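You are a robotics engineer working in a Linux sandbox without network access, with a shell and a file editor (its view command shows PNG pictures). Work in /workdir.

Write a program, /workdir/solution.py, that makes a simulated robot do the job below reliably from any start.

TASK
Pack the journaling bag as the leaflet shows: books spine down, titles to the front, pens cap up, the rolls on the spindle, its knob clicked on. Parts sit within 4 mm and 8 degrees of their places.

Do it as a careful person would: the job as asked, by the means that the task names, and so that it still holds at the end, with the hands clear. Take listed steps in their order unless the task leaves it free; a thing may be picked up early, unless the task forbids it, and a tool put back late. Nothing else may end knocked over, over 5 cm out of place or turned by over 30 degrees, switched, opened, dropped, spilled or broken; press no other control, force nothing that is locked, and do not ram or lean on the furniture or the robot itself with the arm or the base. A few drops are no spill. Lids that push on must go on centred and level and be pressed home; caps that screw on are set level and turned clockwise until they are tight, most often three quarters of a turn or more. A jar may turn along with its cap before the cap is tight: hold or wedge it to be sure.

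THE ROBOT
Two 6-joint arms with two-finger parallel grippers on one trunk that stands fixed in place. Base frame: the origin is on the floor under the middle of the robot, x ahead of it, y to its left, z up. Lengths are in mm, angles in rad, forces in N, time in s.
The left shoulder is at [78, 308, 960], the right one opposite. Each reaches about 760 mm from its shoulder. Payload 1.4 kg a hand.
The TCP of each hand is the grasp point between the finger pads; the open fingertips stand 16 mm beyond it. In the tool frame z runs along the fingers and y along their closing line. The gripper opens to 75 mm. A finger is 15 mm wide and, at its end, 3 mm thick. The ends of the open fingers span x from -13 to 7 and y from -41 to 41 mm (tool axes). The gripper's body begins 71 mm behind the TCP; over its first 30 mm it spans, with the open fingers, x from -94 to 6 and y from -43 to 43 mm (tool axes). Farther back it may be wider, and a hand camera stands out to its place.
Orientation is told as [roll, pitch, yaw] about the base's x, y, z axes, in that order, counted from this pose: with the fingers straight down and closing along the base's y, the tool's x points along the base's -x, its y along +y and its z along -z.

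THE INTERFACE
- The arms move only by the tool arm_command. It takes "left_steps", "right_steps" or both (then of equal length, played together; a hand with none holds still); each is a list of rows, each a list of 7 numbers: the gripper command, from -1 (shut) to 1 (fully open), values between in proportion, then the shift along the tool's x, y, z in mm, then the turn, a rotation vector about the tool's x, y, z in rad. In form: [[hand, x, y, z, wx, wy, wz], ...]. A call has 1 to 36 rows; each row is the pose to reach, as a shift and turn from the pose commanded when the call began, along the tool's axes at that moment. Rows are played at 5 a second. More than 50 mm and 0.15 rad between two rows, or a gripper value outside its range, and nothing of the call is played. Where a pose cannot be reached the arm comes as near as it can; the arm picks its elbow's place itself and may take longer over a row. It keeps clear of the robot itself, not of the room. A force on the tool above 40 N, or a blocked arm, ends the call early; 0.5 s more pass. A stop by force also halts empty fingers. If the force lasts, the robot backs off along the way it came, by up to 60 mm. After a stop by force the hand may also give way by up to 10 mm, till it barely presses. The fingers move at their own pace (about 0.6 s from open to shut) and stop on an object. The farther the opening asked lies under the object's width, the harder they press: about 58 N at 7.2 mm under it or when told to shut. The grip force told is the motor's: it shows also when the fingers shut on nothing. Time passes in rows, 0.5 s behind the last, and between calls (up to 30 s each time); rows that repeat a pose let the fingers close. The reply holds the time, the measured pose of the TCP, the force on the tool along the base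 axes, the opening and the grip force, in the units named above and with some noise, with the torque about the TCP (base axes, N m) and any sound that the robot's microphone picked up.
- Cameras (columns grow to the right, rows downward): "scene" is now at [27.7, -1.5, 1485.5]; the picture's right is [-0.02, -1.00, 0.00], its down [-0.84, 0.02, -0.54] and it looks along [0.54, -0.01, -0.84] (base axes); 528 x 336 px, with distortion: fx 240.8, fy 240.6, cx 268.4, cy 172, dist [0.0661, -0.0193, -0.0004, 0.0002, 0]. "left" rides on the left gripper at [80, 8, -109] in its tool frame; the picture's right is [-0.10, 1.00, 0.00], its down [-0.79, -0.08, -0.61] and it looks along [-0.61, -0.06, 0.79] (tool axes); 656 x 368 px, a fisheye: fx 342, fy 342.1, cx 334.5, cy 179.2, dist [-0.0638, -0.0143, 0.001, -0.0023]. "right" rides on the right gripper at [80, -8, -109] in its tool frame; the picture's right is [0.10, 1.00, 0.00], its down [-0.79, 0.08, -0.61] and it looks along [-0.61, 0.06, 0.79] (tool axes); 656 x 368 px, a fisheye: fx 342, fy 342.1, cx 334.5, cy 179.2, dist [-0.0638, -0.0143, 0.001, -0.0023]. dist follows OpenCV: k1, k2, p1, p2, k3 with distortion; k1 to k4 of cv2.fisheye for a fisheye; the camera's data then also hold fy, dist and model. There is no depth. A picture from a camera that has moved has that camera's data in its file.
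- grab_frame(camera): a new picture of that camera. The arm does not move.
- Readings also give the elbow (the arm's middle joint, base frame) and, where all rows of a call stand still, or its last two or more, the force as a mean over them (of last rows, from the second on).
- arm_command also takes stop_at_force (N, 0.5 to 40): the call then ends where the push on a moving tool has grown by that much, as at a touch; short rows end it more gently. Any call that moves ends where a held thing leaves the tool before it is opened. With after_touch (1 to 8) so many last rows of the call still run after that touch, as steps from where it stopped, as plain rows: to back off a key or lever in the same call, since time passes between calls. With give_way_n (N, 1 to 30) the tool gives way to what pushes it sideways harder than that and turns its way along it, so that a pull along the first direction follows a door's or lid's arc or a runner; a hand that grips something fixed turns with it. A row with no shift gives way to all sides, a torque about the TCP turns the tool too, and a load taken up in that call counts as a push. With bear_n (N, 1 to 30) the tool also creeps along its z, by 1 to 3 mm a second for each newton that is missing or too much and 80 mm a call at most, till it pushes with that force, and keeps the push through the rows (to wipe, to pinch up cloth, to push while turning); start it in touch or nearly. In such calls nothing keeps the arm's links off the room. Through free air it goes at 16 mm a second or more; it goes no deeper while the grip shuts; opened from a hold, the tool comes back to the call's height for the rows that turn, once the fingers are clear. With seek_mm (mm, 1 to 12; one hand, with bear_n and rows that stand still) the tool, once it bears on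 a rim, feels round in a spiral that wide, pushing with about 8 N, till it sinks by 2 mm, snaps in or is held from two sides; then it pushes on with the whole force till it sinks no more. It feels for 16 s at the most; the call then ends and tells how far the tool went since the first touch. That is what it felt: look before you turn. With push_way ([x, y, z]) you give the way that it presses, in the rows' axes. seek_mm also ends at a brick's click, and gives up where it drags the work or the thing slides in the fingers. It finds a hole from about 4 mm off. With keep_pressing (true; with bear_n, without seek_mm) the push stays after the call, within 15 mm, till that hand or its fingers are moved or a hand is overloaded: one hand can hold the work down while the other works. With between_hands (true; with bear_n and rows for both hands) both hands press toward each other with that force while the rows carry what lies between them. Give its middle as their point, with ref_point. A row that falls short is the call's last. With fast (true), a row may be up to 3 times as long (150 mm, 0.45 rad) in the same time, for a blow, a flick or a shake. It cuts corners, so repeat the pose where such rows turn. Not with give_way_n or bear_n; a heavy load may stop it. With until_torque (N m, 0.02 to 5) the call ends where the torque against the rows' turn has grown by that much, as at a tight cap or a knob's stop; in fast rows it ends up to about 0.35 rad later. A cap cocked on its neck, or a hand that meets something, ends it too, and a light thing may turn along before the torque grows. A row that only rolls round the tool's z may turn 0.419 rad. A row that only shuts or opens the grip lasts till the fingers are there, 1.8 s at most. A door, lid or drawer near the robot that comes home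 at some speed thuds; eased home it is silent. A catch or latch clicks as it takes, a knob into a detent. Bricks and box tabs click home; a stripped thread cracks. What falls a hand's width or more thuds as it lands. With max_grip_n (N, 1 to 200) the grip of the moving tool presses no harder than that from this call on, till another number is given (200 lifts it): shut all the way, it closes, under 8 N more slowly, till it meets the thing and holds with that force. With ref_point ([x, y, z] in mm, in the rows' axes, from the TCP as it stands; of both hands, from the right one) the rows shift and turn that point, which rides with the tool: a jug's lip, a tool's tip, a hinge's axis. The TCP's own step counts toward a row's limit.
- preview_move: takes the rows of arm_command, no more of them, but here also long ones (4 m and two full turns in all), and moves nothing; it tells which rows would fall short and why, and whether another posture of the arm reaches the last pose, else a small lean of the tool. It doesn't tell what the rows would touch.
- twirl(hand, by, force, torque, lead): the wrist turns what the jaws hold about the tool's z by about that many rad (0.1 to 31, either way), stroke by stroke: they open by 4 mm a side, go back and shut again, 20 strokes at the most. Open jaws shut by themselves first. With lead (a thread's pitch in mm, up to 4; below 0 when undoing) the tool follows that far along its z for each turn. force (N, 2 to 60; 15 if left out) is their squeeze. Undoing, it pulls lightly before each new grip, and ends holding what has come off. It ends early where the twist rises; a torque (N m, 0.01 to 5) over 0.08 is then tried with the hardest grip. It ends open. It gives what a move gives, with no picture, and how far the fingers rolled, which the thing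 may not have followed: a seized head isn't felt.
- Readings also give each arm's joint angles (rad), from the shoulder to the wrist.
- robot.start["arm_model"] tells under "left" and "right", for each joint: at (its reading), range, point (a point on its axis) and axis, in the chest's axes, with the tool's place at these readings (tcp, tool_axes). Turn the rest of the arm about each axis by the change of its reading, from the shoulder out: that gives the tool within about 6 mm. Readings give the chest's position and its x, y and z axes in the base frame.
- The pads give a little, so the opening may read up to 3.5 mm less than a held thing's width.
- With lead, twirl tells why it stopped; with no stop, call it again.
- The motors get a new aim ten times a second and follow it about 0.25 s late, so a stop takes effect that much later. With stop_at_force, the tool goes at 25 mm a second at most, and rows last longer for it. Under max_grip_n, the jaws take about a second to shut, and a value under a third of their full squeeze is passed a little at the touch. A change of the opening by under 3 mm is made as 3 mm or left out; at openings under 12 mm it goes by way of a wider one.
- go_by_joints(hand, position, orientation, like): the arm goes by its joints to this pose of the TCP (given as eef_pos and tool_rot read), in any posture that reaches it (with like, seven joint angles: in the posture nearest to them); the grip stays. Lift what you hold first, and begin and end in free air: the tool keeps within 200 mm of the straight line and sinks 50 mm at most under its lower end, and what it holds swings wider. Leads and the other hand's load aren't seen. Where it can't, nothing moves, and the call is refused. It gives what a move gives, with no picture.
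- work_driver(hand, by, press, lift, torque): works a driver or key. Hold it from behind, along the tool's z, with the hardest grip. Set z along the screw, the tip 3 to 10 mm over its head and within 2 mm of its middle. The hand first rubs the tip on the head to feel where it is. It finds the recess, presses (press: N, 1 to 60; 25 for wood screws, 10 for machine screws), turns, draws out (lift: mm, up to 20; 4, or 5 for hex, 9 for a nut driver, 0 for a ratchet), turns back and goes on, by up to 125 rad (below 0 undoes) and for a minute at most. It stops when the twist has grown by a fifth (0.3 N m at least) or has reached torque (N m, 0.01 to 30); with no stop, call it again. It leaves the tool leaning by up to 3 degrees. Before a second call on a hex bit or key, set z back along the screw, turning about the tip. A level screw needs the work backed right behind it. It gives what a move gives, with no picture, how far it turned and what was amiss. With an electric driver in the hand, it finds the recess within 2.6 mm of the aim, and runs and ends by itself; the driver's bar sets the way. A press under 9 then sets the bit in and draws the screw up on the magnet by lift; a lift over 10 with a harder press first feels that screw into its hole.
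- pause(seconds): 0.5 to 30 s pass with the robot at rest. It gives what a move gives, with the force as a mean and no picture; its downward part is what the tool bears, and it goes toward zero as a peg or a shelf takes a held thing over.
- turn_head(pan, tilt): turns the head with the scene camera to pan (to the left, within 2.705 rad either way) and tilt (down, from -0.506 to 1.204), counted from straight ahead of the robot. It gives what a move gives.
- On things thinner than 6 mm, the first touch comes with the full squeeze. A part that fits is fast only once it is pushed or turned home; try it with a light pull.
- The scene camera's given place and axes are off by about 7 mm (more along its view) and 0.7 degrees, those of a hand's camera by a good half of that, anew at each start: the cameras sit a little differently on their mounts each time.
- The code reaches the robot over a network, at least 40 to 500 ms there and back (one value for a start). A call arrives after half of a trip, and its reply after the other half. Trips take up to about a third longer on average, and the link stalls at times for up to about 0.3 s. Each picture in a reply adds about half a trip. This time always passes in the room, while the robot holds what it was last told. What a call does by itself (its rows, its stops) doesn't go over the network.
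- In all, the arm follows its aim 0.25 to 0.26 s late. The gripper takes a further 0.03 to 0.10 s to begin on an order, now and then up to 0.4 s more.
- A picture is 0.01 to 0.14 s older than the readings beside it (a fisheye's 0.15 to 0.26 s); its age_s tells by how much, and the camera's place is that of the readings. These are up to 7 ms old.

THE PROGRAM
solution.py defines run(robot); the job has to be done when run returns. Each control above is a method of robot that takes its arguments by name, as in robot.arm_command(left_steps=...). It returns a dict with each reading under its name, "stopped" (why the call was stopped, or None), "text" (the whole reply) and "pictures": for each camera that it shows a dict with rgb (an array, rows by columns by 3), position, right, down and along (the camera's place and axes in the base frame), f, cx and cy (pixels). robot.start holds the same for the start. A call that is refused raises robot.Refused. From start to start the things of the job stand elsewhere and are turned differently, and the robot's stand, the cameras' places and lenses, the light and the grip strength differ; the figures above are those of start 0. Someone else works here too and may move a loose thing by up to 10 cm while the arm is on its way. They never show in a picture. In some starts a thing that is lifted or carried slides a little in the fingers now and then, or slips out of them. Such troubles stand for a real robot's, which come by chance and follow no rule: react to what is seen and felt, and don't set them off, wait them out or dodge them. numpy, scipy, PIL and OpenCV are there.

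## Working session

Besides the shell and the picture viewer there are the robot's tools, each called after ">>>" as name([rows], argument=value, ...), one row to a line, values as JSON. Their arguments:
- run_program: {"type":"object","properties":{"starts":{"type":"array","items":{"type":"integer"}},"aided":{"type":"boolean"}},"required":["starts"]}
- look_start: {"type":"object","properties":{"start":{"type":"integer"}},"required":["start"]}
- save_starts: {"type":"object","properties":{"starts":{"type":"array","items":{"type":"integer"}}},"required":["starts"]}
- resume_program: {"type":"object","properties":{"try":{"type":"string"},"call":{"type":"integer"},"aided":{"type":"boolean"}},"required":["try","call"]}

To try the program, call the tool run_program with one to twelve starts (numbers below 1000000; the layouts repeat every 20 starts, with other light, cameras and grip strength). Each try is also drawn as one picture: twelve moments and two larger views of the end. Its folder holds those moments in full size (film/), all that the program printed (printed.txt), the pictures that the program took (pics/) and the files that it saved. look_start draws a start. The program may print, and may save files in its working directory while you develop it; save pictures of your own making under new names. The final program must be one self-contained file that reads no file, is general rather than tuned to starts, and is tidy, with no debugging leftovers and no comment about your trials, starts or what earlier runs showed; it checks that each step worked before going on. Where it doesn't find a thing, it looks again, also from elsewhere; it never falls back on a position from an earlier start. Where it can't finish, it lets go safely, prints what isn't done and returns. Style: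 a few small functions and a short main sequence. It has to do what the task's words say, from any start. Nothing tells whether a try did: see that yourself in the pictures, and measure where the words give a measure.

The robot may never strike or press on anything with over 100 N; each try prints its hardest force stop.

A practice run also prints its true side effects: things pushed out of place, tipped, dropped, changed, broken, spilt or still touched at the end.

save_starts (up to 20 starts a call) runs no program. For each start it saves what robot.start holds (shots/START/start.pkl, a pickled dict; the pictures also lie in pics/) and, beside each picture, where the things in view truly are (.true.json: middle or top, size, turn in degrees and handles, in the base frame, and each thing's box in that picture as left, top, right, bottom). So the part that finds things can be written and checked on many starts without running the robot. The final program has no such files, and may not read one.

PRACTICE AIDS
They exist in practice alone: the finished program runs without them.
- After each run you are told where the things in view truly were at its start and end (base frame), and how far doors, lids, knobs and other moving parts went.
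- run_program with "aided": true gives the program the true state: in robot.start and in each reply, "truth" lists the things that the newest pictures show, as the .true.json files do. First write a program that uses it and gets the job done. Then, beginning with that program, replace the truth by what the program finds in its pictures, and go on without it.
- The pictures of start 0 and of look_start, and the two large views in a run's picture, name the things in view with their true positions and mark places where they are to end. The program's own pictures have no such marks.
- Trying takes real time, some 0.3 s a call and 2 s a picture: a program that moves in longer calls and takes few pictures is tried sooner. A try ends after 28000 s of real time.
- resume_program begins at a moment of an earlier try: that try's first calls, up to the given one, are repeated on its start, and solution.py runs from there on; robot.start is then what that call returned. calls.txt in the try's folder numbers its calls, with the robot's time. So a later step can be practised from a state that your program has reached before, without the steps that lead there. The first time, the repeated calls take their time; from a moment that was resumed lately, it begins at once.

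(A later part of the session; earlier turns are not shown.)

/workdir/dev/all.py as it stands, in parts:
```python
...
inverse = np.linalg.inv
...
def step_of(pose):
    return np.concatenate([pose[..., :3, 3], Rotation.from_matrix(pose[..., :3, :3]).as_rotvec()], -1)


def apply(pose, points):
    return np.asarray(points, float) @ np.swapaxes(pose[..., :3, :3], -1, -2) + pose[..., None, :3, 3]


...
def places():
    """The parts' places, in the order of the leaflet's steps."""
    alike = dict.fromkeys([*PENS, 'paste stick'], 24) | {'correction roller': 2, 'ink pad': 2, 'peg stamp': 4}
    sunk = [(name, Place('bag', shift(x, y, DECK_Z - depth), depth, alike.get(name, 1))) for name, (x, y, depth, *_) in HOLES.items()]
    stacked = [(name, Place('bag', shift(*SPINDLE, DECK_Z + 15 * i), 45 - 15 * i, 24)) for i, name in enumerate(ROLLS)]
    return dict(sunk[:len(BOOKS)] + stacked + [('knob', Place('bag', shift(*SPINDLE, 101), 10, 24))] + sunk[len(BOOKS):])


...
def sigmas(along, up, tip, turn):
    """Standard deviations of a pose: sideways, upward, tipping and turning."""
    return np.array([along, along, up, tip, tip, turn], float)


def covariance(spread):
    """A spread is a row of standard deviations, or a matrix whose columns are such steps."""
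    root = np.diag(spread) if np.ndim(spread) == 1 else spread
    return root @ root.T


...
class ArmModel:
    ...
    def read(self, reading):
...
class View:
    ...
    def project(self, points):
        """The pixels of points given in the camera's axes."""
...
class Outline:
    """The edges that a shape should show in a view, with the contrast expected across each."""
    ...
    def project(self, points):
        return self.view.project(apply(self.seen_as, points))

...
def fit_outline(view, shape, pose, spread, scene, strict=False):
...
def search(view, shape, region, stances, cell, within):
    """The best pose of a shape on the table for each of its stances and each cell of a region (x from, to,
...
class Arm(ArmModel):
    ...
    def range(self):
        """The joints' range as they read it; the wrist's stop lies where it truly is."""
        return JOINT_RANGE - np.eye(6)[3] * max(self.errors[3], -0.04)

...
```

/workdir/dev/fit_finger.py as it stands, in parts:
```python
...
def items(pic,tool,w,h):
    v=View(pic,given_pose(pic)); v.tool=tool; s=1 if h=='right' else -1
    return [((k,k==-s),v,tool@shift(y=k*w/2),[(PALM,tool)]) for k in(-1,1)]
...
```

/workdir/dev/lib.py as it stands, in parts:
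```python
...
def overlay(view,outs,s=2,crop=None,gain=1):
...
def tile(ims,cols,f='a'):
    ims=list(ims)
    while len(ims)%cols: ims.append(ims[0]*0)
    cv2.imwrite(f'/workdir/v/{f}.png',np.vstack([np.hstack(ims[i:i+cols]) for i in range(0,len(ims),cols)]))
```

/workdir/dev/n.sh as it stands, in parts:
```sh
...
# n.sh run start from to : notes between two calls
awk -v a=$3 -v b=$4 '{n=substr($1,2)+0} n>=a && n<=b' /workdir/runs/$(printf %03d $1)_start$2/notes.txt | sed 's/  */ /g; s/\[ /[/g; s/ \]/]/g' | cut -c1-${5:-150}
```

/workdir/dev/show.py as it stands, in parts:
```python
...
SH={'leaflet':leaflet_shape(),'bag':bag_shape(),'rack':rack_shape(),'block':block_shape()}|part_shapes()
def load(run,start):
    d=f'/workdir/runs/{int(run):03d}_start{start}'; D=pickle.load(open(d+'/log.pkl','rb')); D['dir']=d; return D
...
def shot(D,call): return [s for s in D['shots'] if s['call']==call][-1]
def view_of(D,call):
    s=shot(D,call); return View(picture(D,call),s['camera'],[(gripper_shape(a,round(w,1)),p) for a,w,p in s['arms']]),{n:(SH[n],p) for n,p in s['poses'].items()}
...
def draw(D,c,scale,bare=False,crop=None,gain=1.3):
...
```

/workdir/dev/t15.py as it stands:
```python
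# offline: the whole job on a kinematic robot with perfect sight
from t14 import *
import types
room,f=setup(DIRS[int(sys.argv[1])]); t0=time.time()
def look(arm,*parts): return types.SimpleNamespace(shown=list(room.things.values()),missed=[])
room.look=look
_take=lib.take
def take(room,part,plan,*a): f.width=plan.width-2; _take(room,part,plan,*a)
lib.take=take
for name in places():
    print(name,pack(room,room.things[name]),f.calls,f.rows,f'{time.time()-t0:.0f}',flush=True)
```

```bash
cd /workdir/dev; export OMP_NUM_THREADS=1 OPENBLAS_NUM_THREADS=1; cat > s34.py <<'E'
from show import *
ims=[]; Q=[]
for run,st in ((18,41),(17,41),(17,42),(17,44),(17,45),(17,46),(17,47),(17,49)):
    D=load(run,st); S=[s for s in D['shots'] if 'bag' in s['fits'] and s['fits']['bag'][1]>480 and s['call']>40 and s['call']<(700 if run==18 else 210)]
    for s in S:
        if run==18 and 300<s['call']<500: continue
        try: v,sc=view_of(D,s['call'])
        except Exception: continue
        if not v.fisheye: continue
        f=fit_outline(v,*sc['bag'],covariance(sigmas(1.5,1,.003,.005)),[x for k,x in sc.items() if k!='bag'],True); Q.append(f.quality)
        if f.quality<.33: print(run,st,s['call'],round(f.quality,2),round(s['fits']['bag'][0],2),round(f.length)); ims.append(draw(D,s['call'],1.1))
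print(len(Q),np.percentile(Q,[0,1,2,5,20,50])); tile(ims[:6],2)
E
rm -f ../v/a.png; time python s34.py; sed -i 's/^room.look=look/room.look=look; Insertion.click=lambda s: True/' t15.py; timeout 280 python t15.py 3 2>&1 | tail -12
```

```text
18 41 277 0.27 0.53 1053
18 41 279 0.32 0.59 742
18 41 282 0.24 0.49 1022
17 47 82 0.28 0.36 532
302 [0.24 0.32 0.37 0.4  0.45 0.5 ]
knob True 94 903 7
eraser True 107 1052 8
correction roller True 119 1158 9
peg stamp True 131 1273 10
ink pad True 143 1395 11
paste stick True 155 1528 13
ruler True 167 1640 13
red pen True 179 1773 15
orange pen True 192 1935 17
green pen True 204 2071 19
blue pen True 216 2243 22
purple pen True 228 2379 25
real	0m19.471s
user	0m19.213s
sys	0m0.489s
```

View /workdir/v/a.png

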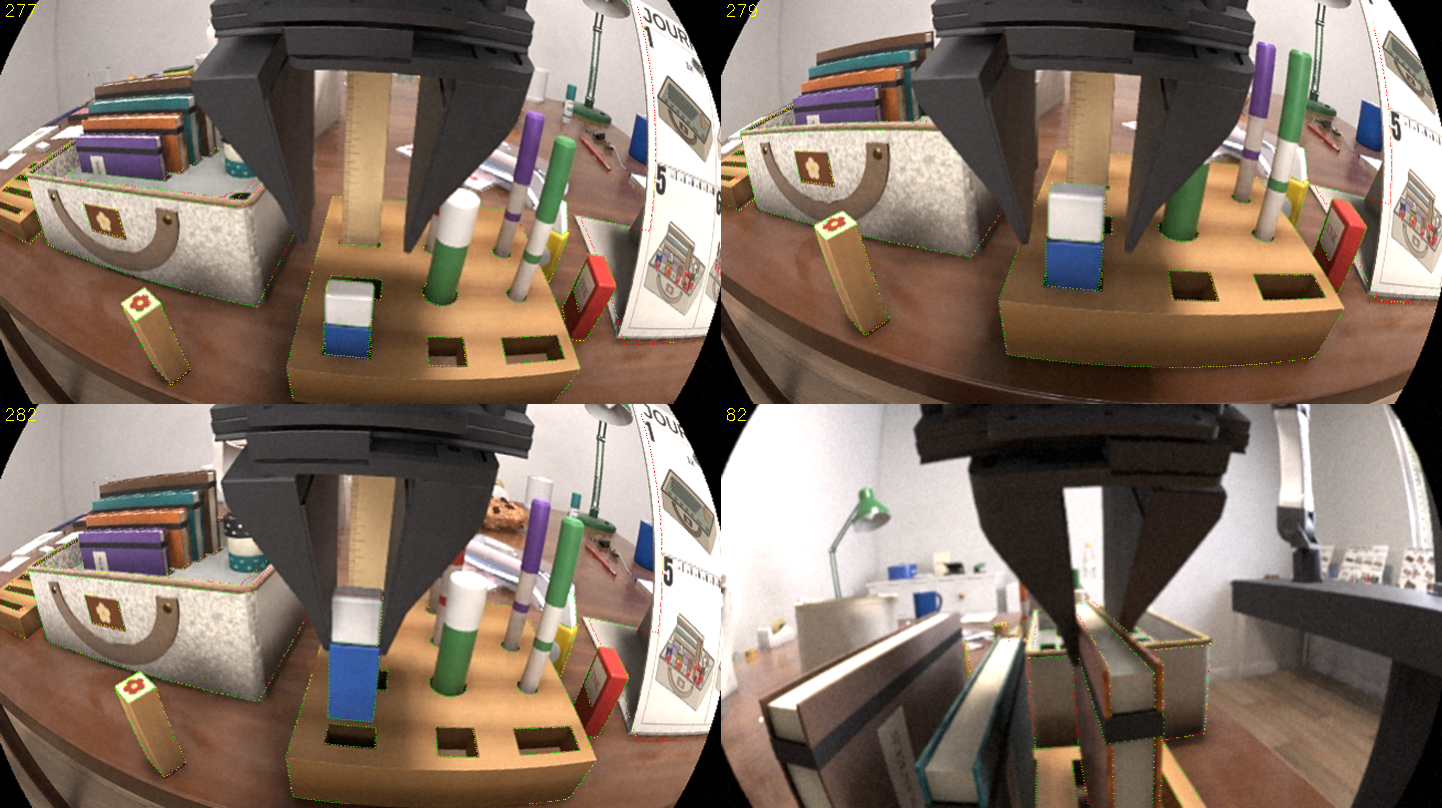

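>>> run_program(starts=[50,51,52,53,54,55,56,57,58,59])

```text
start 50: the program ran to its end; ended at 770 s after 301 calls; force stops 0; side effects: mesh pouch was pushed out of place; picture: runs/019_start50/film.png
truly, at the start (base frame, mm): journaling bag middle [480.0, -145.0, 805.0], turned -90.0 degrees; ticket album middle [370.0, 101.0, 796.0], turned -90.0 degrees; pocket diary middle [408.0, 101.0, 802.0], turned -90.0 degrees; sketchbook middle [446.0, 101.0, 808.0], turned -90.0 degrees; travel journal middle [484.0, 101.0, 816.0], turned -90.0 degrees; felt pen middle [497.0, -378.0, 823.0], turned -89.0 degrees; felt pen middle [542.0, -325.0, 823.0], turned -89.0 degrees; felt pen middle [452.0, -431.0, 823.0], turned -89.0 degrees; felt pen middle [543.0, -377.0, 823.0], turned -89.0 degrees; felt pen middle [498.0, -430.0, 823.0], turned -89.0 degrees; short ruler middle [499.0, -326.0, 831.0], turned -89.0 degrees; paste stick middle [451.0, -379.0, 810.0], turned -89.0 degrees; sleeved eraser middle [404.0, -328.0, 798.0], turned -89.0 degrees; correction roller middle [590.0, -212.0, 786.0], turned -180.0 degrees; peg stamp middle [344.0, -322.0, 780.0], turned 114.0 degrees; small ink pad middle [382.0, -512.0, 777.0], turned -172.0 degrees
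truly, at the end (base frame, mm): journaling bag middle [480.0, -145.0, 805.0], turned -90.0 degrees; ticket album middle [479.0, -101.0, 805.0], turned -90.0 degrees; pocket diary middle [497.0, -101.0, 811.0], turned -90.0 degrees; sketchbook middle [516.0, -101.0, 817.0], turned -90.0 degrees; travel journal middle [537.0, -102.0, 825.0], turned -90.0 degrees; felt pen middle [497.0, -377.0, 823.0], turned -89.0 degrees; felt pen middle [542.0, -324.0, 823.0], turned -89.0 degrees; felt pen middle [452.0, -430.0, 823.0], turned -89.0 degrees; felt pen middle [543.0, -376.0, 823.0], turned -89.0 degrees; felt pen middle [498.0, -429.0, 823.0], turned -89.0 degrees; short ruler middle [490.0, -326.0, 831.0], turned -89.0 degrees; paste stick middle [451.0, -378.0, 810.0], turned -89.0 degrees; sleeved eraser middle [404.0, -327.0, 798.0], turned -89.0 degrees; correction roller middle [590.0, -212.0, 786.0], turned -180.0 degrees; peg stamp middle [344.0, -322.0, 780.0], turned 114.0 degrees; small ink pad middle [382.0, -512.0, 777.0], turned -172.0 degrees
Trying again: the teal roll is not where it was.
FAILED teal roll
FAILED cream roll
end real 1863s cpu 142s rss 368 {'go_by_joints': 3, 'arm_command': 1095, 'turn_head': 19, 'grab_frame': 439}

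start 51: the program ran to its end; ended at 1251 s after 523 calls; force stops 0; side effects: none; picture: runs/019_start51/film.png
truly, at the start (base frame, mm): journaling bag middle [425.0, -35.0, 805.0], turned -86.0 degrees; ticket album middle [335.0, 212.0, 796.0], turned -84.0 degrees; pocket diary middle [372.0, 216.0, 802.0], turned -84.0 degrees; sketchbook middle [410.0, 220.0, 808.0], turned -84.0 degrees; travel journal middle [448.0, 224.0, 816.0], turned -84.0 degrees; felt pen middle [442.0, -307.0, 823.0], turned -88.0 degrees; felt pen middle [486.0, -253.0, 823.0], turned -88.0 degrees; felt pen middle [398.0, -360.0, 823.0], turned -88.0 degrees; felt pen middle [488.0, -305.0, 823.0], turned -88.0 degrees; felt pen middle [444.0, -359.0, 823.0], turned -88.0 degrees; short ruler middle [444.0, -255.0, 831.0], turned -88.0 degrees; paste stick middle [396.0, -309.0, 810.0], turned -88.0 degrees; sleeved eraser middle [348.0, -258.0, 798.0], turned -88.0 degrees; correction roller middle [287.0, -340.0, 786.0], turned -20.0 degrees; peg stamp middle [302.0, -418.0, 780.0], turned 165.0 degrees; small ink pad middle [296.0, -183.0, 777.0], turned 89.0 degrees
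truly, at the end (base frame, mm): journaling bag middle [425.0, -36.0, 805.0], turned -86.0 degrees; ticket album middle [422.0, 10.0, 805.0], turned -86.0 degrees; pocket diary middle [439.0, 12.0, 811.0], turned -86.0 degrees; sketchbook middle [459.0, 14.0, 817.0], turned -86.0 degrees; travel journal middle [479.0, 13.0, 825.0], turned -86.0 degrees; felt pen middle [389.0, 73.0, 827.0], turned -71.0 degrees; felt pen middle [485.0, -252.0, 823.0], turned -88.0 degrees; felt pen middle [393.0, 13.0, 827.0], turned -86.0 degrees; felt pen middle [396.0, -16.0, 827.0], turned -57.0 degrees; felt pen middle [397.0, -48.0, 827.0], turned 19.0 degrees; short ruler middle [399.0, -91.0, 835.0], turned -86.0 degrees; paste stick middle [410.0, -138.0, 812.0], turned -101.0 degrees; sleeved eraser middle [364.0, 61.0, 813.0], turned -87.0 degrees; correction roller middle [367.0, 2.0, 819.0], turned -86.0 degrees; peg stamp middle [372.0, -60.0, 813.0], turned -86.0 degrees; small ink pad middle [376.0, -124.0, 814.0], turned 94.0 degrees
Trying again: the bag is not where it was.
Trying again: the bag is not where it was.
Trying again: the bag is not where it was.
Trying again: the bag is not where it was.
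FAILED orange pen
Trying again: the bag is not where it was.
end real 3290s cpu 193s rss 354 {'go_by_joints': 2, 'arm_command': 2339, 'turn_head': 11, 'grab_frame': 561}

start 52: the program ran to its end; ended at 594 s after 252 calls; force stops 0; side effects: kit bag is still touched; kit stamp is still touched; kit knob is still touched; picture: runs/019_start52/film.png
truly, at the start (base frame, mm): journaling bag middle [359.0, 15.0, 805.0], turned -92.0 degrees; ticket album middle [263.0, 265.0, 796.0], turned -93.0 degrees; pocket diary middle [300.0, 264.0, 802.0], turned -93.0 degrees; sketchbook middle [338.0, 262.0, 808.0], turned -93.0 degrees; travel journal middle [376.0, 260.0, 816.0], turned -93.0 degrees; felt pen middle [373.0, -245.0, 823.0], turned -90.0 degrees; felt pen middle [419.0, -193.0, 823.0], turned -90.0 degrees; felt pen middle [327.0, -297.0, 823.0], turned -90.0 degrees; felt pen middle [419.0, -245.0, 823.0], turned -90.0 degrees; felt pen middle [373.0, -297.0, 823.0], turned -90.0 degrees; short ruler middle [376.0, -193.0, 831.0], turned -90.0 degrees; paste stick middle [327.0, -245.0, 810.0], turned -90.0 degrees; sleeved eraser middle [281.0, -193.0, 798.0], turned -90.0 degrees; correction roller middle [246.0, -234.0, 786.0], turned -71.0 degrees; peg stamp middle [226.0, -122.0, 780.0], turned -67.0 degrees; small ink pad middle [466.0, -194.0, 777.0], turned -169.0 degrees
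truly, at the end (base frame, mm): journaling bag middle [210.0, -478.0, 922.0], turned -112.0 degrees; ticket album middle [223.0, -444.0, 893.0], turned -112.0 degrees; pocket diary middle [236.0, -440.0, 905.0], turned -112.0 degrees; sketchbook middle [252.0, -435.0, 917.0], turned -112.0 degrees; travel journal middle [268.0, -430.0, 932.0], turned -112.0 degrees; felt pen middle [403.0, -387.0, 823.0], turned -124.0 degrees; felt pen middle [470.0, -368.0, 823.0], turned -124.0 degrees; felt pen middle [341.0, -404.0, 824.0], turned -121.0 degrees; felt pen middle [441.0, -412.0, 823.0], turned -124.0 degrees; felt pen middle [368.0, -431.0, 824.0], turned -123.0 degrees; short ruler middle [436.0, -346.0, 831.0], turned -124.0 degrees; paste stick middle [364.0, -361.0, 810.0], turned -124.0 degrees; sleeved eraser middle [356.0, -297.0, 800.0], turned -125.0 degrees; correction roller middle [246.0, -234.0, 786.0], turned -72.0 degrees; peg stamp middle [93.0, -146.0, 72.0], turned 80.0 degrees; small ink pad middle [473.0, -196.0, 777.0], turned -164.0 degrees
Trying again: the bag is not where it was.
Trying again: the bag is not to be seen.
Trying again: the bag is not to be seen.
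Trying again: the bag is not to be seen.
Trying again: the bag is not to be seen.
FAILED knob
end real 1953s cpu 189s rss 336 {'go_by_joints': 2, 'arm_command': 941, 'turn_head': 285, 'grab_frame': 341}

start 53: the program ran to its end; ended at 1654 s after 670 calls; force stops 0; side effects: none; picture: runs/019_start53/film.png
truly, at the start (base frame, mm): journaling bag middle [465.0, -49.0, 805.0], turned -97.0 degrees; ticket album middle [353.0, 205.0, 796.0], turned -88.0 degrees; pocket diary middle [391.0, 207.0, 802.0], turned -88.0 degrees; sketchbook middle [429.0, 208.0, 808.0], turned -88.0 degrees; travel journal middle [467.0, 209.0, 816.0], turned -88.0 degrees; felt pen middle [453.0, -322.0, 823.0], turned -87.0 degrees; felt pen middle [496.0, -267.0, 823.0], turned -87.0 degrees; felt pen middle [411.0, -377.0, 823.0], turned -87.0 degrees; felt pen middle [499.0, -319.0, 823.0], turned -87.0 degrees; felt pen middle [456.0, -374.0, 823.0], turned -87.0 degrees; short ruler middle [454.0, -270.0, 831.0], turned -87.0 degrees; paste stick middle [407.0, -325.0, 810.0], turned -87.0 degrees; sleeved eraser middle [358.0, -276.0, 798.0], turned -87.0 degrees; correction roller middle [291.0, -153.0, 786.0], turned -30.0 degrees; peg stamp middle [295.0, -6.0, 780.0], turned -155.0 degrees; small ink pad middle [293.0, -314.0, 777.0], turned 65.0 degrees
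truly, at the end (base frame, mm): journaling bag middle [465.0, -48.0, 805.0], turned -97.0 degrees; ticket album middle [470.0, -4.0, 805.0], turned -97.0 degrees; pocket diary middle [487.0, -4.0, 811.0], turned -97.0 degrees; sketchbook middle [507.0, -8.0, 817.0], turned -97.0 degrees; travel journal middle [527.0, -9.0, 825.0], turned -97.0 degrees; felt pen middle [451.0, 65.0, 827.0], turned -83.0 degrees; felt pen middle [447.0, 35.0, 827.0], turned 98.0 degrees; felt pen middle [443.0, 6.0, 827.0], turned 112.0 degrees; felt pen middle [439.0, -24.0, 827.0], turned 127.0 degrees; felt pen middle [436.0, -53.0, 827.0], turned 8.0 degrees; short ruler middle [428.0, -96.0, 835.0], turned -97.0 degrees; paste stick middle [431.0, -147.0, 812.0], turned 83.0 degrees; sleeved eraser middle [423.0, 58.0, 813.0], turned -97.0 degrees; correction roller middle [416.0, -2.0, 819.0], turned -97.0 degrees; peg stamp middle [409.0, -62.0, 813.0], turned 83.0 degrees; small ink pad middle [401.0, -126.0, 814.0], turned 82.0 degrees
Trying again: the eraser does not go in.
Trying again: the ruler is not where it was.
Trying again: the red pen does not go in.
Trying again: the green pen does not go in.
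end real 4142s cpu 195s rss 367 {'go_by_joints': 2, 'arm_command': 3150, 'turn_head': 7, 'grab_frame': 601}

start 54: the program ran to its end; ended at 908 s after 403 calls; force stops 4, the hardest at 47 N; side effects: none; picture: runs/019_start54/film.png
truly, at the start (base frame, mm): journaling bag middle [488.0, -46.0, 805.0], turned -85.0 degrees; ticket album middle [402.0, 209.0, 796.0], turned -91.0 degrees; pocket diary middle [440.0, 208.0, 802.0], turned -91.0 degrees; sketchbook middle [478.0, 207.0, 808.0], turned -91.0 degrees; travel journal middle [516.0, 207.0, 816.0], turned -91.0 degrees; felt pen middle [487.0, -289.0, 823.0], turned -88.0 degrees; felt pen middle [531.0, -235.0, 823.0], turned -88.0 degrees; felt pen middle [443.0, -342.0, 823.0], turned -88.0 degrees; felt pen middle [533.0, -287.0, 823.0], turned -88.0 degrees; felt pen middle [489.0, -341.0, 823.0], turned -88.0 degrees; short ruler middle [488.0, -236.0, 831.0], turned -88.0 degrees; paste stick middle [441.0, -290.0, 810.0], turned -88.0 degrees; sleeved eraser middle [393.0, -240.0, 798.0], turned -88.0 degrees; correction roller middle [607.0, -88.0, 786.0], turned -34.0 degrees; peg stamp middle [436.0, -397.0, 780.0], turned 52.0 degrees; small ink pad middle [567.0, -249.0, 777.0], turned 65.0 degrees
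truly, at the end (base frame, mm): journaling bag middle [490.0, -53.0, 805.0], turned -86.0 degrees; ticket album middle [486.0, -7.0, 805.0], turned -86.0 degrees; pocket diary middle [502.0, -6.0, 811.0], turned -86.0 degrees; sketchbook middle [523.0, -5.0, 817.0], turned -86.0 degrees; travel journal middle [544.0, -2.0, 825.0], turned -87.0 degrees; felt pen middle [490.0, -287.0, 823.0], turned -89.0 degrees; felt pen middle [535.0, -234.0, 823.0], turned -89.0 degrees; felt pen middle [445.0, -339.0, 823.0], turned -89.0 degrees; felt pen middle [536.0, -286.0, 823.0], turned -89.0 degrees; felt pen middle [491.0, -339.0, 823.0], turned -90.0 degrees; short ruler middle [495.0, -234.0, 831.0], turned -89.0 degrees; paste stick middle [475.0, -157.0, 812.0], turned -70.0 degrees; sleeved eraser middle [428.0, 42.0, 813.0], turned -86.0 degrees; correction roller middle [434.0, -16.0, 819.0], turned 93.0 degrees; peg stamp middle [438.0, -79.0, 813.0], turned 4.0 degrees; small ink pad middle [569.0, -249.0, 777.0], turned 68.0 degrees
Trying again: the left arm was stopped.
Trying again: the bag is not where it was.
Trying again: the correction roller is not where it was.
Trying again: the grip on the correction roller has failed.
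Trying again: the grip on the correction roller has failed.
Trying again: the ink pad is not where it was.
Trying again: the right arm was stopped.
Trying again: the ink pad is not where it was.
Trying again: the right arm was stopped.
Trying again: the ink pad is not where it was.
Trying again: the right arm was stopped.
FAILED ink pad
Trying again: the right arm is held up.
Trying again: the ruler is not where it was.
Trying again: the right arm is held up.
Trying again: the right arm is held up.
Trying again: the right arm is held up.
Trying again: the right arm is held up.
FAILED ruler
end real 2430s cpu 145s rss 343 {'go_by_joints': 2, 'arm_command': 1630, 'turn_head': 4, 'grab_frame': 464}

start 55: the program ran to its end; ended at 1896 s after 783 calls; force stops 0; side effects: none; picture: runs/019_start55/film.png
truly, at the start (base frame, mm): journaling bag middle [490.0, 37.0, 805.0], turned -167.0 degrees; ticket album middle [456.0, 285.0, 796.0], turned -95.0 degrees; pocket diary middle [494.0, 281.0, 802.0], turned -95.0 degrees; sketchbook middle [532.0, 278.0, 808.0], turned -95.0 degrees; travel journal middle [570.0, 275.0, 816.0], turned -95.0 degrees; felt pen middle [486.0, -223.0, 823.0], turned -93.0 degrees; felt pen middle [535.0, -174.0, 823.0], turned -93.0 degrees; felt pen middle [437.0, -272.0, 823.0], turned -93.0 degrees; felt pen middle [532.0, -226.0, 823.0], turned -93.0 degrees; felt pen middle [483.0, -275.0, 823.0], turned -93.0 degrees; short ruler middle [493.0, -171.0, 831.0], turned -93.0 degrees; paste stick middle [440.0, -220.0, 810.0], turned -93.0 degrees; sleeved eraser middle [397.0, -166.0, 798.0], turned -93.0 degrees; correction roller middle [411.0, -310.0, 786.0], turned 179.0 degrees; peg stamp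 middle [524.0, -95.0, 780.0], turned -63.0 degrees; small ink pad middle [354.0, -226.0, 777.0], turned 160.0 degrees
truly, at the end (base frame, mm): journaling bag middle [441.0, -15.0, 805.0], turned -168.0 degrees; ticket album middle [484.0, -7.0, 805.0], turned -168.0 degrees; pocket diary middle [486.0, -23.0, 811.0], turned -168.0 degrees; sketchbook middle [491.0, -43.0, 817.0], turned -168.0 degrees; travel journal middle [495.0, -62.0, 825.0], turned -168.0 degrees; felt pen middle [487.0, -223.0, 823.0], turned -78.0 degrees; felt pen middle [535.0, -174.0, 823.0], turned 162.0 degrees; felt pen middle [437.0, -272.0, 823.0], turned -93.0 degrees; felt pen middle [532.0, -226.0, 823.0], turned -93.0 degrees; felt pen middle [483.0, -275.0, 823.0], turned -93.0 degrees; short ruler middle [384.0, 1.0, 835.0], turned -168.0 degrees; paste stick middle [337.0, -17.0, 812.0], turned -124.0 degrees; sleeved eraser middle [528.0, 59.0, 813.0], turned -168.0 degrees; correction roller middle [468.0, 46.0, 819.0], turned -168.0 degrees; peg stamp middle [408.0, 34.0, 813.0], turned -168.0 degrees; small ink pad middle [346.0, 21.0, 814.0], turned -168.0 degrees
Trying again: the bag is not where it was.
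Trying again: the knob is not where it was.
Trying again: the correction roller is not where it was.
Trying again: the red pen does not go in.
Trying again: the red pen does not go in.
Trying again: the red pen does not go in.
Trying again: the red pen does not go in.
FAILED red pen
Trying again: the orange pen does not go in.
Trying again: the orange pen does not go in.
Trying again: the orange pen does not go in.
Trying again: the orange pen does not go in.
FAILED orange pen
end real 5071s cpu 234s rss 328 {'go_by_joints': 3, 'arm_command': 3990, 'turn_head': 21, 'grab_frame': 632}

start 56: the program ran to its end; ended at 1037 s after 459 calls; force stops 0; side effects: none; picture: runs/019_start56/film.png
truly, at the start (base frame, mm): journaling bag middle [356.0, -5.0, 805.0], turned -90.0 degrees; ticket album middle [356.0, 248.0, 796.0], turned -86.0 degrees; pocket diary middle [394.0, 250.0, 802.0], turned -86.0 degrees; sketchbook middle [432.0, 253.0, 808.0], turned -86.0 degrees; travel journal middle [470.0, 255.0, 816.0], turned -86.0 degrees; felt pen middle [373.0, -245.0, 823.0], turned -90.0 degrees; felt pen middle [419.0, -193.0, 823.0], turned -90.0 degrees; felt pen middle [327.0, -297.0, 823.0], turned -90.0 degrees; felt pen middle [419.0, -245.0, 823.0], turned -90.0 degrees; felt pen middle [373.0, -297.0, 823.0], turned -90.0 degrees; short ruler middle [376.0, -193.0, 831.0], turned -90.0 degrees; paste stick middle [327.0, -245.0, 810.0], turned -90.0 degrees; sleeved eraser middle [281.0, -193.0, 798.0], turned -90.0 degrees; correction roller middle [515.0, 3.0, 786.0], turned 12.0 degrees; peg stamp middle [457.0, -178.0, 780.0], turned -176.0 degrees; small ink pad middle [248.0, -359.0, 777.0], turned 35.0 degrees
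truly, at the end (base frame, mm): journaling bag middle [356.0, -5.0, 805.0], turned -90.0 degrees; ticket album middle [356.0, 42.0, 805.0], turned -90.0 degrees; pocket diary middle [372.0, 42.0, 811.0], turned -90.0 degrees; sketchbook middle [393.0, 42.0, 817.0], turned -90.0 degrees; travel journal middle [413.0, 42.0, 825.0], turned -90.0 degrees; felt pen middle [327.0, 105.0, 827.0], turned -75.0 degrees; felt pen middle [327.0, 75.0, 827.0], turned 119.0 degrees; felt pen middle [327.0, 47.0, 827.0], turned 105.0 degrees; felt pen middle [327.0, 16.0, 827.0], turned 120.0 degrees; felt pen middle [327.0, -15.0, 827.0], turned 0.0 degrees; short ruler middle [326.0, -58.0, 835.0], turned -90.0 degrees; paste stick middle [335.0, -108.0, 812.0], turned -120.0 degrees; sleeved eraser middle [301.0, 96.0, 813.0], turned -90.0 degrees; correction roller middle [301.0, 36.0, 819.0], turned 90.0 degrees; peg stamp middle [302.0, -26.0, 813.0], turned 180.0 degrees; small ink pad middle [301.0, -91.0, 814.0], turned 90.0 degrees
Trying again: the knob has slipped out.
Trying again: the grip on the correction roller has failed.
end real 2712s cpu 152s rss 334 {'go_by_joints': 2, 'arm_command': 1896, 'turn_head': 1, 'grab_frame': 510}

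start 57: the program ran to its end; ended at 633 s after 249 calls; force stops 0; side effects: kit pen holder tipped; kit pen holder on the floor; kit pen red on the floor; kit pen orange on the floor; kit pen green on the floor; kit pen blue on the floor; picture: runs/019_start57/film.png
truly, at the start (base frame, mm): journaling bag middle [397.0, 5.0, 805.0], turned -98.0 degrees; ticket album middle [352.0, 256.0, 796.0], turned -74.0 degrees; pocket diary middle [388.0, 266.0, 802.0], turned -74.0 degrees; sketchbook middle [425.0, 277.0, 808.0], turned -74.0 degrees; travel journal middle [461.0, 287.0, 816.0], turned -74.0 degrees; felt pen middle [348.0, -237.0, 823.0], turned -90.0 degrees; felt pen middle [393.0, -185.0, 823.0], turned -90.0 degrees; felt pen middle [302.0, -289.0, 823.0], turned -90.0 degrees; felt pen middle [394.0, -237.0, 823.0], turned -90.0 degrees; felt pen middle [348.0, -289.0, 823.0], turned -90.0 degrees; short ruler middle [351.0, -185.0, 831.0], turned -90.0 degrees; paste stick middle [302.0, -237.0, 810.0], turned -90.0 degrees; sleeved eraser middle [255.0, -186.0, 798.0], turned -90.0 degrees; correction roller middle [401.0, -337.0, 786.0], turned -59.0 degrees; peg stamp middle [464.0, -244.0, 780.0], turned 99.0 degrees; small ink pad middle [369.0, -351.0, 777.0], turned 87.0 degrees
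truly, at the end (base frame, mm): journaling bag middle [207.0, -478.0, 926.0], turned -111.0 degrees; ticket album middle [219.0, -442.0, 899.0], turned -111.0 degrees; pocket diary middle [233.0, -439.0, 911.0], turned -111.0 degrees; sketchbook middle [248.0, -435.0, 924.0], turned -111.0 degrees; travel journal middle [265.0, -431.0, 938.0], turned -111.0 degrees; felt pen middle [37.0, -426.0, 6.0], turned -83.0 degrees; felt pen middle [-639.0, -1230.0, 6.0], turned 79.0 degrees; felt pen middle [128.0, -431.0, 6.0], turned -156.0 degrees; felt pen middle [287.0, -706.0, 6.0], turned -47.0 degrees; felt pen middle [1569.0, -1098.0, 6.0], turned -2.0 degrees; short ruler middle [37.0, -425.0, 54.0], turned -104.0 degrees; paste stick middle [103.0, -60.0, 10.0], turned 130.0 degrees; sleeved eraser middle [-31.0, -390.0, 6.0], turned -13.0 degrees; correction roller middle [316.0, -613.0, 760.0], turned -6.0 degrees; peg stamp middle [464.0, -244.0, 780.0], turned 99.0 degrees; small ink pad middle [12.0, -527.0, 8.0], turned -113.0 degrees
Trying again: the bag is not where it was.
Trying again: the bag is not to be seen.
Trying again: the bag is not to be seen.
Trying again: the bag is not to be seen.
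Trying again: the bag is not to be seen.
FAILED knob
end real 1989s cpu 183s rss 350 {'go_by_joints': 3, 'arm_command': 983, 'turn_head': 281, 'grab_frame': 360}

start 58: the program ran to its end; ended at 1481 s after 575 calls; force stops 0; side effects: none; picture: runs/019_start58/film.png
truly, at the start (base frame, mm): journaling bag middle [488.0, -56.0, 805.0], turned -90.0 degrees; ticket album middle [427.0, 219.0, 796.0], turned -100.0 degrees; pocket diary middle [465.0, 212.0, 802.0], turned -100.0 degrees; sketchbook middle [502.0, 206.0, 808.0], turned -100.0 degrees; travel journal middle [540.0, 199.0, 816.0], turned -100.0 degrees; felt pen middle [490.0, -295.0, 823.0], turned -90.0 degrees; felt pen middle [536.0, -243.0, 823.0], turned -90.0 degrees; felt pen middle [444.0, -347.0, 823.0], turned -90.0 degrees; felt pen middle [536.0, -295.0, 823.0], turned -90.0 degrees; felt pen middle [490.0, -347.0, 823.0], turned -90.0 degrees; short ruler middle [494.0, -243.0, 831.0], turned -90.0 degrees; paste stick middle [444.0, -295.0, 810.0], turned -90.0 degrees; sleeved eraser middle [398.0, -243.0, 798.0], turned -90.0 degrees; correction roller middle [375.0, -41.0, 786.0], turned 66.0 degrees; peg stamp middle [389.0, -413.0, 780.0], turned -150.0 degrees; small ink pad middle [332.0, -276.0, 777.0], turned -72.0 degrees
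truly, at the end (base frame, mm): journaling bag middle [487.0, -48.0, 805.0], turned -89.0 degrees; ticket album middle [487.0, -2.0, 805.0], turned -89.0 degrees; pocket diary middle [503.0, -2.0, 811.0], turned -89.0 degrees; sketchbook middle [522.0, -2.0, 817.0], turned -89.0 degrees; travel journal middle [545.0, -2.0, 825.0], turned -89.0 degrees; felt pen middle [458.0, 62.0, 827.0], turned -59.0 degrees; felt pen middle [458.0, 32.0, 827.0], turned 91.0 degrees; felt pen middle [443.0, -348.0, 823.0], turned -60.0 degrees; felt pen middle [536.0, -295.0, 823.0], turned -90.0 degrees; felt pen middle [490.0, -347.0, 823.0], turned -90.0 degrees; short ruler middle [459.0, -101.0, 835.0], turned -89.0 degrees; paste stick middle [466.0, -151.0, 812.0], turned -74.0 degrees; sleeved eraser middle [432.0, 50.0, 813.0], turned -89.0 degrees; correction roller middle [432.0, -10.0, 819.0], turned 91.0 degrees; peg stamp middle [433.0, -71.0, 813.0], turned -89.0 degrees; small ink pad middle [433.0, -135.0, 814.0], turned -89.0 degrees
Trying again: the travel journal does not go in.
FAILED knob
Trying again: the bag is not where it was.
Trying again: the orange pen does not go in.
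Trying again: the bag is not where it was.
Trying again: the bag is not where it was.
Trying again: the bag is not where it was.
Trying again: the bag is not where it was.
FAILED green pen
end real 3370s cpu 206s rss 358 {'go_by_joints': 2, 'arm_command': 2464, 'turn_head': 14, 'grab_frame': 592}

start 59: the program ran to its end; ended at 647 s after 262 calls; force stops 0; side effects: kit knob is still touched; picture: runs/019_start59/film.png
truly, at the start (base frame, mm): journaling bag middle [431.0, -7.0, 805.0], turned -102.0 degrees; ticket album middle [322.0, 270.0, 796.0], turned -95.0 degrees; pocket diary middle [360.0, 266.0, 802.0], turned -95.0 degrees; sketchbook middle [398.0, 263.0, 808.0], turned -95.0 degrees; travel journal middle [436.0, 259.0, 816.0], turned -95.0 degrees; felt pen middle [360.0, -253.0, 823.0], turned -91.0 degrees; felt pen middle [407.0, -202.0, 823.0], turned -91.0 degrees; felt pen middle [313.0, -304.0, 823.0], turned -91.0 degrees; felt pen middle [406.0, -254.0, 823.0], turned -91.0 degrees; felt pen middle [359.0, -305.0, 823.0], turned -91.0 degrees; short ruler middle [365.0, -201.0, 831.0], turned -91.0 degrees; paste stick middle [314.0, -252.0, 810.0], turned -91.0 degrees; sleeved eraser middle [269.0, -198.0, 798.0], turned -91.0 degrees; correction roller middle [239.0, 13.0, 786.0], turned 52.0 degrees; peg stamp middle [459.0, -309.0, 780.0], turned -178.0 degrees; small ink pad middle [468.0, -196.0, 777.0], turned 35.0 degrees
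truly, at the end (base frame, mm): journaling bag middle [212.0, -477.0, 914.0], turned 123.0 degrees; ticket album middle [227.0, -500.0, 875.0], turned 123.0 degrees; pocket diary middle [216.0, -514.0, 879.0], turned 123.0 degrees; sketchbook middle [203.0, -529.0, 884.0], turned 123.0 degrees; travel journal middle [192.0, -545.0, 889.0], turned 123.0 degrees; felt pen middle [320.0, -356.0, 823.0], turned -110.0 degrees; felt pen middle [376.0, -327.0, 824.0], turned -110.0 degrees; felt pen middle [258.0, -389.0, 823.0], turned -109.0 degrees; felt pen middle [363.0, -373.0, 823.0], turned -110.0 degrees; felt pen middle [303.0, -406.0, 823.0], turned -110.0 degrees; short ruler middle [333.0, -305.0, 831.0], turned -110.0 degrees; paste stick middle [276.0, -341.0, 810.0], turned -110.0 degrees; sleeved eraser middle [252.0, -276.0, 798.0], turned -110.0 degrees; correction roller middle [239.0, 13.0, 786.0], turned 52.0 degrees; peg stamp middle [434.0, -308.0, 776.0], turned 174.0 degrees; small ink pad middle [404.0, -263.0, 758.0], turned -3.0 degrees
Trying again: the sketchbook is not where it was.
Trying again: the bag is not where it was.
Trying again: the bag is not where it was.
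Trying again: the bag is not to be seen.
Trying again: the bag is not to be seen.
Trying again: the bag is not to be seen.
Trying again: the bag is not to be seen.
FAILED knob
end real 2021s cpu 193s rss 322 {'go_by_joints': 2, 'arm_command': 1044, 'turn_head': 263, 'grab_frame': 355}
```

```bash
cd /workdir; sort -k2 -n /tmp/mon.txt | tail -1; pkill -f 'seq 240'; for s in 52 57 59; do echo "--- $s"; awk '/===== knob/{p=1} p{print} /MISHAP/&&p{n++; if(n==1) exit}' runs/019_start$s/notes.txt | sed 's/  */ /g; s/\[ /[/g; s/ \]/]/g; s/deg.*F/F/' | cut -c1-110 | tail -14; done
```

```text
01:41:44 2294 1690 10 2439.64 0.90
--- 52
[202] TEXT heard: snap
[202] slide -47 [-1.1 -0.9 -14.4] [-0.3 1.2 12.8]
[203] slide -14 [-2.1 -1.1 -11.7] [-3.8 2.5 -5.8]
[203] CLICK True xyz [-1.6 -2. -11.6] F [-3.8 2.5 -5.8]
[206] look l bag:0.45/983/1.0 block:0.49/616/3.0 knob:0.33>0.42/352/6.2 leafle:0.51/435/0.5 correc:0.41>0.53/1
[206] PLAN knob right 1.0 w17 [-0. -0. 24.8] [0. -0. -1.] bag [85. 32.]
[210] look r bag:0.45/2068/0.9 rack:0.53/228/1.0 block:0.44>0.51/440/2.8 knob:0.37>0.45/383/4.7 correc:0.49/13
[212] look r bag:0.46/2126/1.2 rack:0.57/68/0.3 block:0.41>0.47/392/2.3 knob:0.32>0.48/396/4.5 correc:0.53/138
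[215] look r bag:0.14>0.30/2138/3.3 rack:0.58/85/0.3 block:0.43/383/1.0 knob:0.45/384/2.4 correc:0.49/138/0.4 
[215] taken 16.4 [-1.8 0.2 2.7 -0.1 -1. -0.4]
[215] insertion cost 0.6 gap 0
[217] TEXT heard: thud
[218] look r bag:0.10>0.12/1155/11.7 block:0.33/570/4.4 knob:0.19>0.30/445/5.6 leafle:0.59/308/1.1 correc:0.44
[218] MISHAP the bag is not where it was
--- 57
[198] slide -59 [-0.3 1.5 -12.5] [-2.3 3. 12.6]
[199] TEXT heard: snap
[199] slide -71 [-0.8 1.7 -15.] [-5.6 5.2 16.2]
[200] slide -14 [0. 0.8 -10.8] [-2.7 3.5 0.5]
[200] CLICK True xyz [-0.3 -0.6 -10.8] F [-2.7 3.5 0.5]
[203] look l bag:0.42/1007/1.6 block:0.53/687/0.4 knob:0.33>0.45/394/6.5 leafle:0.43/313/0.6 ink pa:0.59/127/0
[203] PLAN knob right 1.0 w17 [0. -0. 24.8] [0. 0. -1.] bag [85. 32.]
[207] look r bag:0.47/2053/0.4 rack:0.56/252/1.2 block:0.33>0.44/387/1.3 knob:0.46>0.52/413/4.3
[209] look r bag:0.52/2191/0.6 rack:0.50/145/0.5 block:0.34/417/0.6 knob:0.47>0.57/419/3.9
[212] look r bag:0.13>0.29/2089/3.2 rack:0.54/245/1.1 block:0.27>0.30/348/1.3 knob:0.41>0.44/420/4.6
[212] taken 16.8 [-2.1 0.1 -0.3 -0. -0.4 -0.1]
[212] insertion cost 0.4 gap 0
[215] look r bag:0.11>0.13/1151/11.0 block:0.29>0.45/654/5.3 knob:0.30/362/1.6 leafle:0.56/145/0.8 peg st:0.54
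[215] MISHAP the bag is not where it was
--- 59
[211] TEXT heard: snap
[211] slide -59 [-0.3 -0.1 -13.6] [-4.8 5.3 10.5]
[212] slide -14 [0.7 -0.4 -11.8] [-2.6 2.1 -1.2]
[212] CLICK True xyz [1. -0.3 -11.8] F [-2.6 2.1 -1.2]
[215] look l bag:0.33/682/1.1 block:0.47/573/0.8 knob:0.26>0.36/355/6.7 leafle:0.38>0.42/414/1.9 peg st:0.48/1
[215] PLAN knob right 1.0 w17 [-0.9 0.5 24.7] [0.1 -0.1 -1.] bag [85. 32.]
[218] look r bag:0.44/872/2.1 block:0.50/614/0.8 knob:0.40>0.47/365/5.8 leafle:0.51/366/0.3 peg st:0.53/158/0.
[220] look r bag:0.44/935/1.1 block:0.51/614/0.1 knob:0.37>0.41/323/3.4 leafle:0.48/189/0.4 peg st:0.57/129/0.
[223] look r bag:0.46/959/0.7 block:0.51/596/0.3 knob:0.38>0.42/354/3.8 leafle:0.49/198/0.3 peg st:0.57/128/0.
[226] look r bag:0.18/1016/5.5 block:0.49/647/1.5 knob:0.36/340/2.0 leafle:0.46>0.51/233/2.8 peg st:0.53/137/0
[226] taken 16.5 [0. 0. 1.3 0.1 0. 0.]
[226] insertion cost 0.4 gap 0
[228] look r bag:0.10>0.21/2283/12.0 rack:0.55/620/6.0 knob:0.33/317/1.6 ink pa:0.56/170/1.6
[228] MISHAP the bag is not where it was
```

```bash
cd /workdir/dev; export OMP_NUM_THREADS=1 OPENBLAS_NUM_THREADS=1; cat > s35.py <<'E'
from show import *
import re
ims=[]
for st in range(51,60):
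    D=load(19,st); L=open(D['dir']+'/notes.txt').read()
    m=re.search(r'CLICK True[^\n]*\n(?:[^\n]*TEXT[^\n]*\n)*\[(\d+)\]',L)
    if not m: print(st,'none'); continue
    c=int(m[1]); s=shot(D,c); P=s['poses']; print(st,c,step_of(inverse(P['bag']@places()['knob'].pose)@P['knob'])[:3],s['fits']['knob'][0].round(2),np.degrees(np.arccos((inverse(P['bag'])@P['knob'])[2,2])).round())
    if st in (52,57,59,56):
        v,sc=view_of(D,c); o=[Outline(v,SH['knob'],P['bag']@places()['knob'].pose,[],300)]; at=v.project(apply(inverse(v.pose)@P['knob'],[(0,0,0)]))[0]
        ims.append(np.ascontiguousarray(overlay(v,o,2.5,(at,150),1.8)))
tile(ims,4)
E
rm -f ../v/a.png; python s35.py
```

```text
51 196 [0.18 0.01 0.13] 0.44 2.0
52 206 [-1.79 -2.47  3.39] 0.42 1.0
53 202 [-0.16 -0.76 -0.  ] 0.42 2.0
54 219 [ 0.7  -0.19  0.22] 0.39 1.0
55 228 [-0.19 -1.12 -0.01] 0.42 1.0
56 226 [-0.11 -0.28  0.05] 0.36 3.0
57 203 [-2.44 -1.95  4.25] 0.45 2.0
58 none
59 215 [-1.48 -2.53  3.46] 0.36 2.0
```

View /workdir/v/a.png

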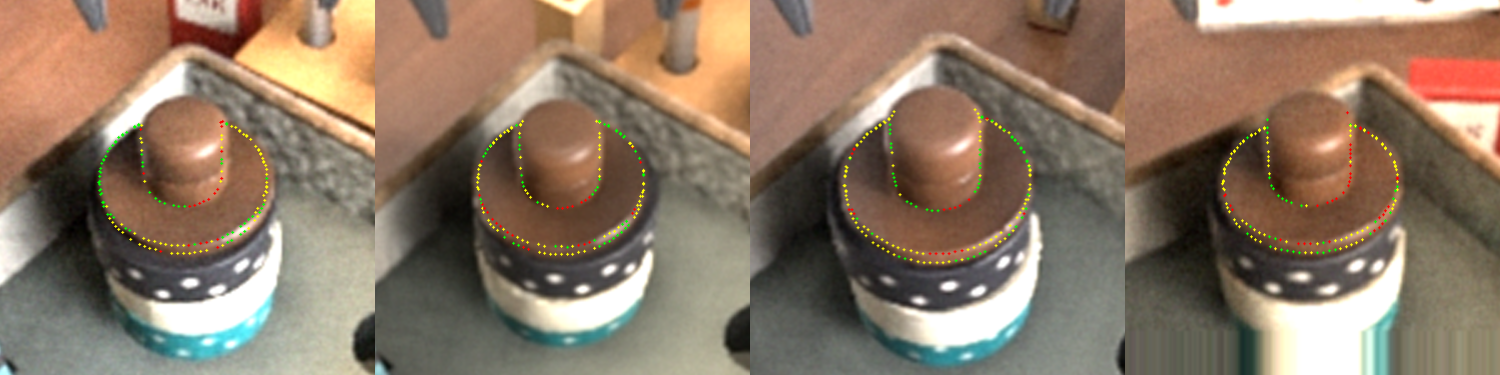

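```bash
cd /workdir; grep -B1 "bag is not where" runs/019_start5[1458]/notes.txt -h | grep look | sed 's/  */ /g' | cut -c1-100; for s in 51 53 54 55 56 58; do echo -n "$s: "; awk '/=====/{printf " | %s:", substr($3,1,6)} /ENTER.*False/{printf "e"} /ENTER.*True/{printf "E"} /SINK.*False/{printf "s"} /CLICK False/{printf "c"} /MISHAP/{printf "!"} /PLAN/{printf "P"}' runs/019_start$s/notes.txt; echo; done
```

```text
[351] look r bag:0.29/1761/2.5 rack:0.54/234/1.2 block:0.50/500/0.5 orange:0.53/297/0.8 leafle:0.68/
[360] look r bag:0.29/1775/2.4 rack:0.52/217/1.9 block:0.50/483/0.3 orange:0.48>0.52/303/0.9 leafle:
[390] look r bag:0.27/1810/2.8 rack:0.47/243/3.3 block:0.51/468/2.6 orange:0.56/296/0.8 leafle:0.70/
[399] look r bag:0.27/1759/1.7 rack:0.51/200/1.3 block:0.51/466/0.4 orange:0.53/304/0.9 leafle:0.70/
[444] look r bag:0.29/1276/1.5 block:0.49/733/0.6 blue p:0.47/344/2.1 leafle:0.64/467/1.0
[197] look l bag:0.15>0.32/888/5.6 block:0.56/315/3.9 knob:0.40/228/0.9 leafle:0.43/535/0.5 peg st:0
[58] look l bag:0.06/1866/9.5 rack:0.42/306/1.3 block:0.53/91/2.4 ticket:0.47/1154/2.9 peg st:0.36/2
[417] look r bag:0.31/1325/0.4 rack:0.43/332/0.6 orange:0.49/228/1.4
[509] look r bag:0.30/1208/1.7 rack:0.38/134/0.8 block:0.53/265/0.6 green :0.35/198/0.5
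[518] look r bag:0.29/1155/1.2 rack:0.39/113/1.5 block:0.53/269/0.4 green :0.40/214/0.3
[548] look r bag:0.30/1051/0.8 rack:0.52/99/0.6 green :0.42/222/0.8
[557] look r bag:0.29/1172/1.2 rack:0.42/109/1.2 block:0.53/274/0.3 green :0.37>0.41/247/0.8
51:  | ticket:PE | pocket:PE | sketch:PE | travel:PE | teal:PE | cream:PE | black:PE | knob:PE | eraser:PE | correc:PE | peg:PE | ink:PeE | paste:PE | ruler:PE | red:PeeE | orange:P!!EP!!E | green:PE | blue:P!eeeE | purple:PeeeeE
53:  | ticket:PE | pocket:PE | sketch:PE | travel:PE | teal:PE | cream:PE | black:PE | knob:PE | eraser:PEsEsEsEsEsEs!EPE | correc:PE | peg:PE | ink:PE | paste:PeeE | ruler:P!PE | red:Peeeeee!eE | orange:PeeeeeE | green:Peeeeee!eE | blue:PeeeeeE | purple:PE
54:  | ticket:PE | pocket:PE | sketch:PE | travel:Pee!E | teal:PE | cream:PE | black:PE | knob:P!E | eraser:PeeE | correc:P!P!P!PE | peg:PeE | ink:P!P!P!P!P!P! | paste:PE | ruler:P!P!P!P!P!P!
55:  | ticket:P!E | pocket:PeeE | sketch:PE | travel:PE | teal:PE | cream:PE | black:PE | knob:P!PE | eraser:PE | correc:P!PE | peg:PE | ink:PE | paste:PE | ruler:PE | red:Peeeeee!eeeeee!EPeeeeee!eeeeee!E | orange:Peeeeee!eeeeee!EPeeeeee!eeeeee!E
56:  | ticket:PE | pocket:PE | sketch:PE | travel:PE | teal:PE | cream:PE | black:PE | knob:P!PeE | eraser:PE | correc:P!PE | peg:PE | ink:PE | paste:PE | ruler:PE | red:PE | orange:PeE | green:PeE | blue:PE | purple:PE
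58:  | ticket:PE | pocket:PE | sketch:PE | travel:PEseeeee!E | teal:PE | cream:PE | black:PE | knob: | eraser:PeE | correc:PE | peg:PE | ink:PE | paste:PE | ruler:PE | red:PeE | orange:Pee!eeeeee!EPE | green:P!!EP!!E
```

```bash
cd /workdir; f() { awk "/===== $2/{p=1} p{print; if(++n>$3) exit}" runs/019_start$1/notes.txt | sed 's/  */ /g; s/\[ /[/g; s/ \]/]/g; s/\(block\|rack\|leafle\):[^ ]* *//g; s/\] \[[0-9.-]* [0-9.-]*\] xyz/] xyz/' | cut -c1-120; }; f 55 red 26
```

```text
[349] ===== red pen
[349] PLAN red pen right 1.6 w13 [-1. -3.9 91.9] [0.1 0.5 -0.9] bag [-110. -27.9]
[351] look r bag:0.56/298/2.3 red pe:0.78/232/0.1 
[353] look r bag:0.51/408/0.5 red pe:0.62/417/0.3 
[356] look r bag:0.53/391/0.6 red pe:0.52/408/1.7 
[356] taken 11.5 [-0. 0.1 1. -0.3 1.4 0.3]
[356] insertion cost 0.4 gap 0
[358] look r bag:0.44/233/3.8 red pe:0.50/454/0.7
[359] move [-3. 0. 9. 1. 0.] [-1. -1.] xyz [0.9 1.3 9.9] deg [8.4 -7.9 0.3] F [2.3 2.1 0.9]
[360] look r bag:0.60/621/1.4 red pe:0.49/418/0.7
[361] move [-3. 0. -2. 1. 5.] [-1. -1.] xyz [1.3 0.7 -4.9] deg [7.7 -8. 0.2] F [1.2 0.6 0.6]
[362] move [4.2 0. -5. 0. 6.] [-1. -1.] xyz [-6.8 -2.1 -2.1] deg [0.6 -0.2 0.4] F [-2. -1.3 0.5]
[363] move [0. 0. -9. 0. 5.] [-1. -1.] xyz [-3.5 -0.2 -1.8] deg [1.4 0.2 0.5] F [-0.4 -0.6 1.6]
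[363] ENTER red pen False
[364] slide 12 [-3.3 -1. 8.3] [-1.2 -0.4 -0.7]
[365] move [-3. 0. 9. 1. 0.] [-1. -1.] xyz [4.3 2.3 9.] deg [8. -8.1 -0.1] F [2.7 2. 0.3]
[366] look r bag:0.58/603/0.8 red pe:0.47/420/5.4
[367] move [-3. 0. -2. 1. 5.] [-1. -1.] xyz [2.3 -0.1 -3.3] deg [7.6 -8.1 0.2] F [-1.8 -1.1 0.4]
[368] move [4.5 0. -5. 0. 6.] [-1. -1.] xyz [-7.7 -2.2 -2.1] deg [0.5 -0.1 0.6] F [-0.9 0.4 2.2]
[369] move [0. 0. -9. 0. 5.] [-1. -1.] xyz [-0.8 -1.4 -1.5] deg [0.8 0.2 0.] F [-0.9 -0.3 0.2]
[369] ENTER red pen False
[370] slide 12 [-2.3 -2.5 10.5] [-1.8 -1.2 -0.5]
[371] move [-3. 0. 9. 1. 0.] [-1. -1.] xyz [5.1 1.9 8.8] deg [8.1 -8. -0.3] F [2.9 1.6 0.1]
[372] look r bag:0.61/604/0.5 red pe:0.50/408/5.3
[373] move [-3. 0. -2. 1. 5.] [-1. -1.] xyz [2. -1. -3.3] deg [7.7 -8. 0.3] F [-1.3 -1.3 -0.1]
[374] move [5. 0. -5. 0. 6.] [-1. -1.] xyz [-5.3 -3.9 -2.2] deg [0.1 -0.6 0.2] F [-3. -1.6 1.3]
[375] move [0. 0. -9. 0. 5.] [-1. -1.] xyz [-3.1 -0.3 -2.3] deg [0.5 0.1 0.1] F [0.5 1.2 4.3]
```

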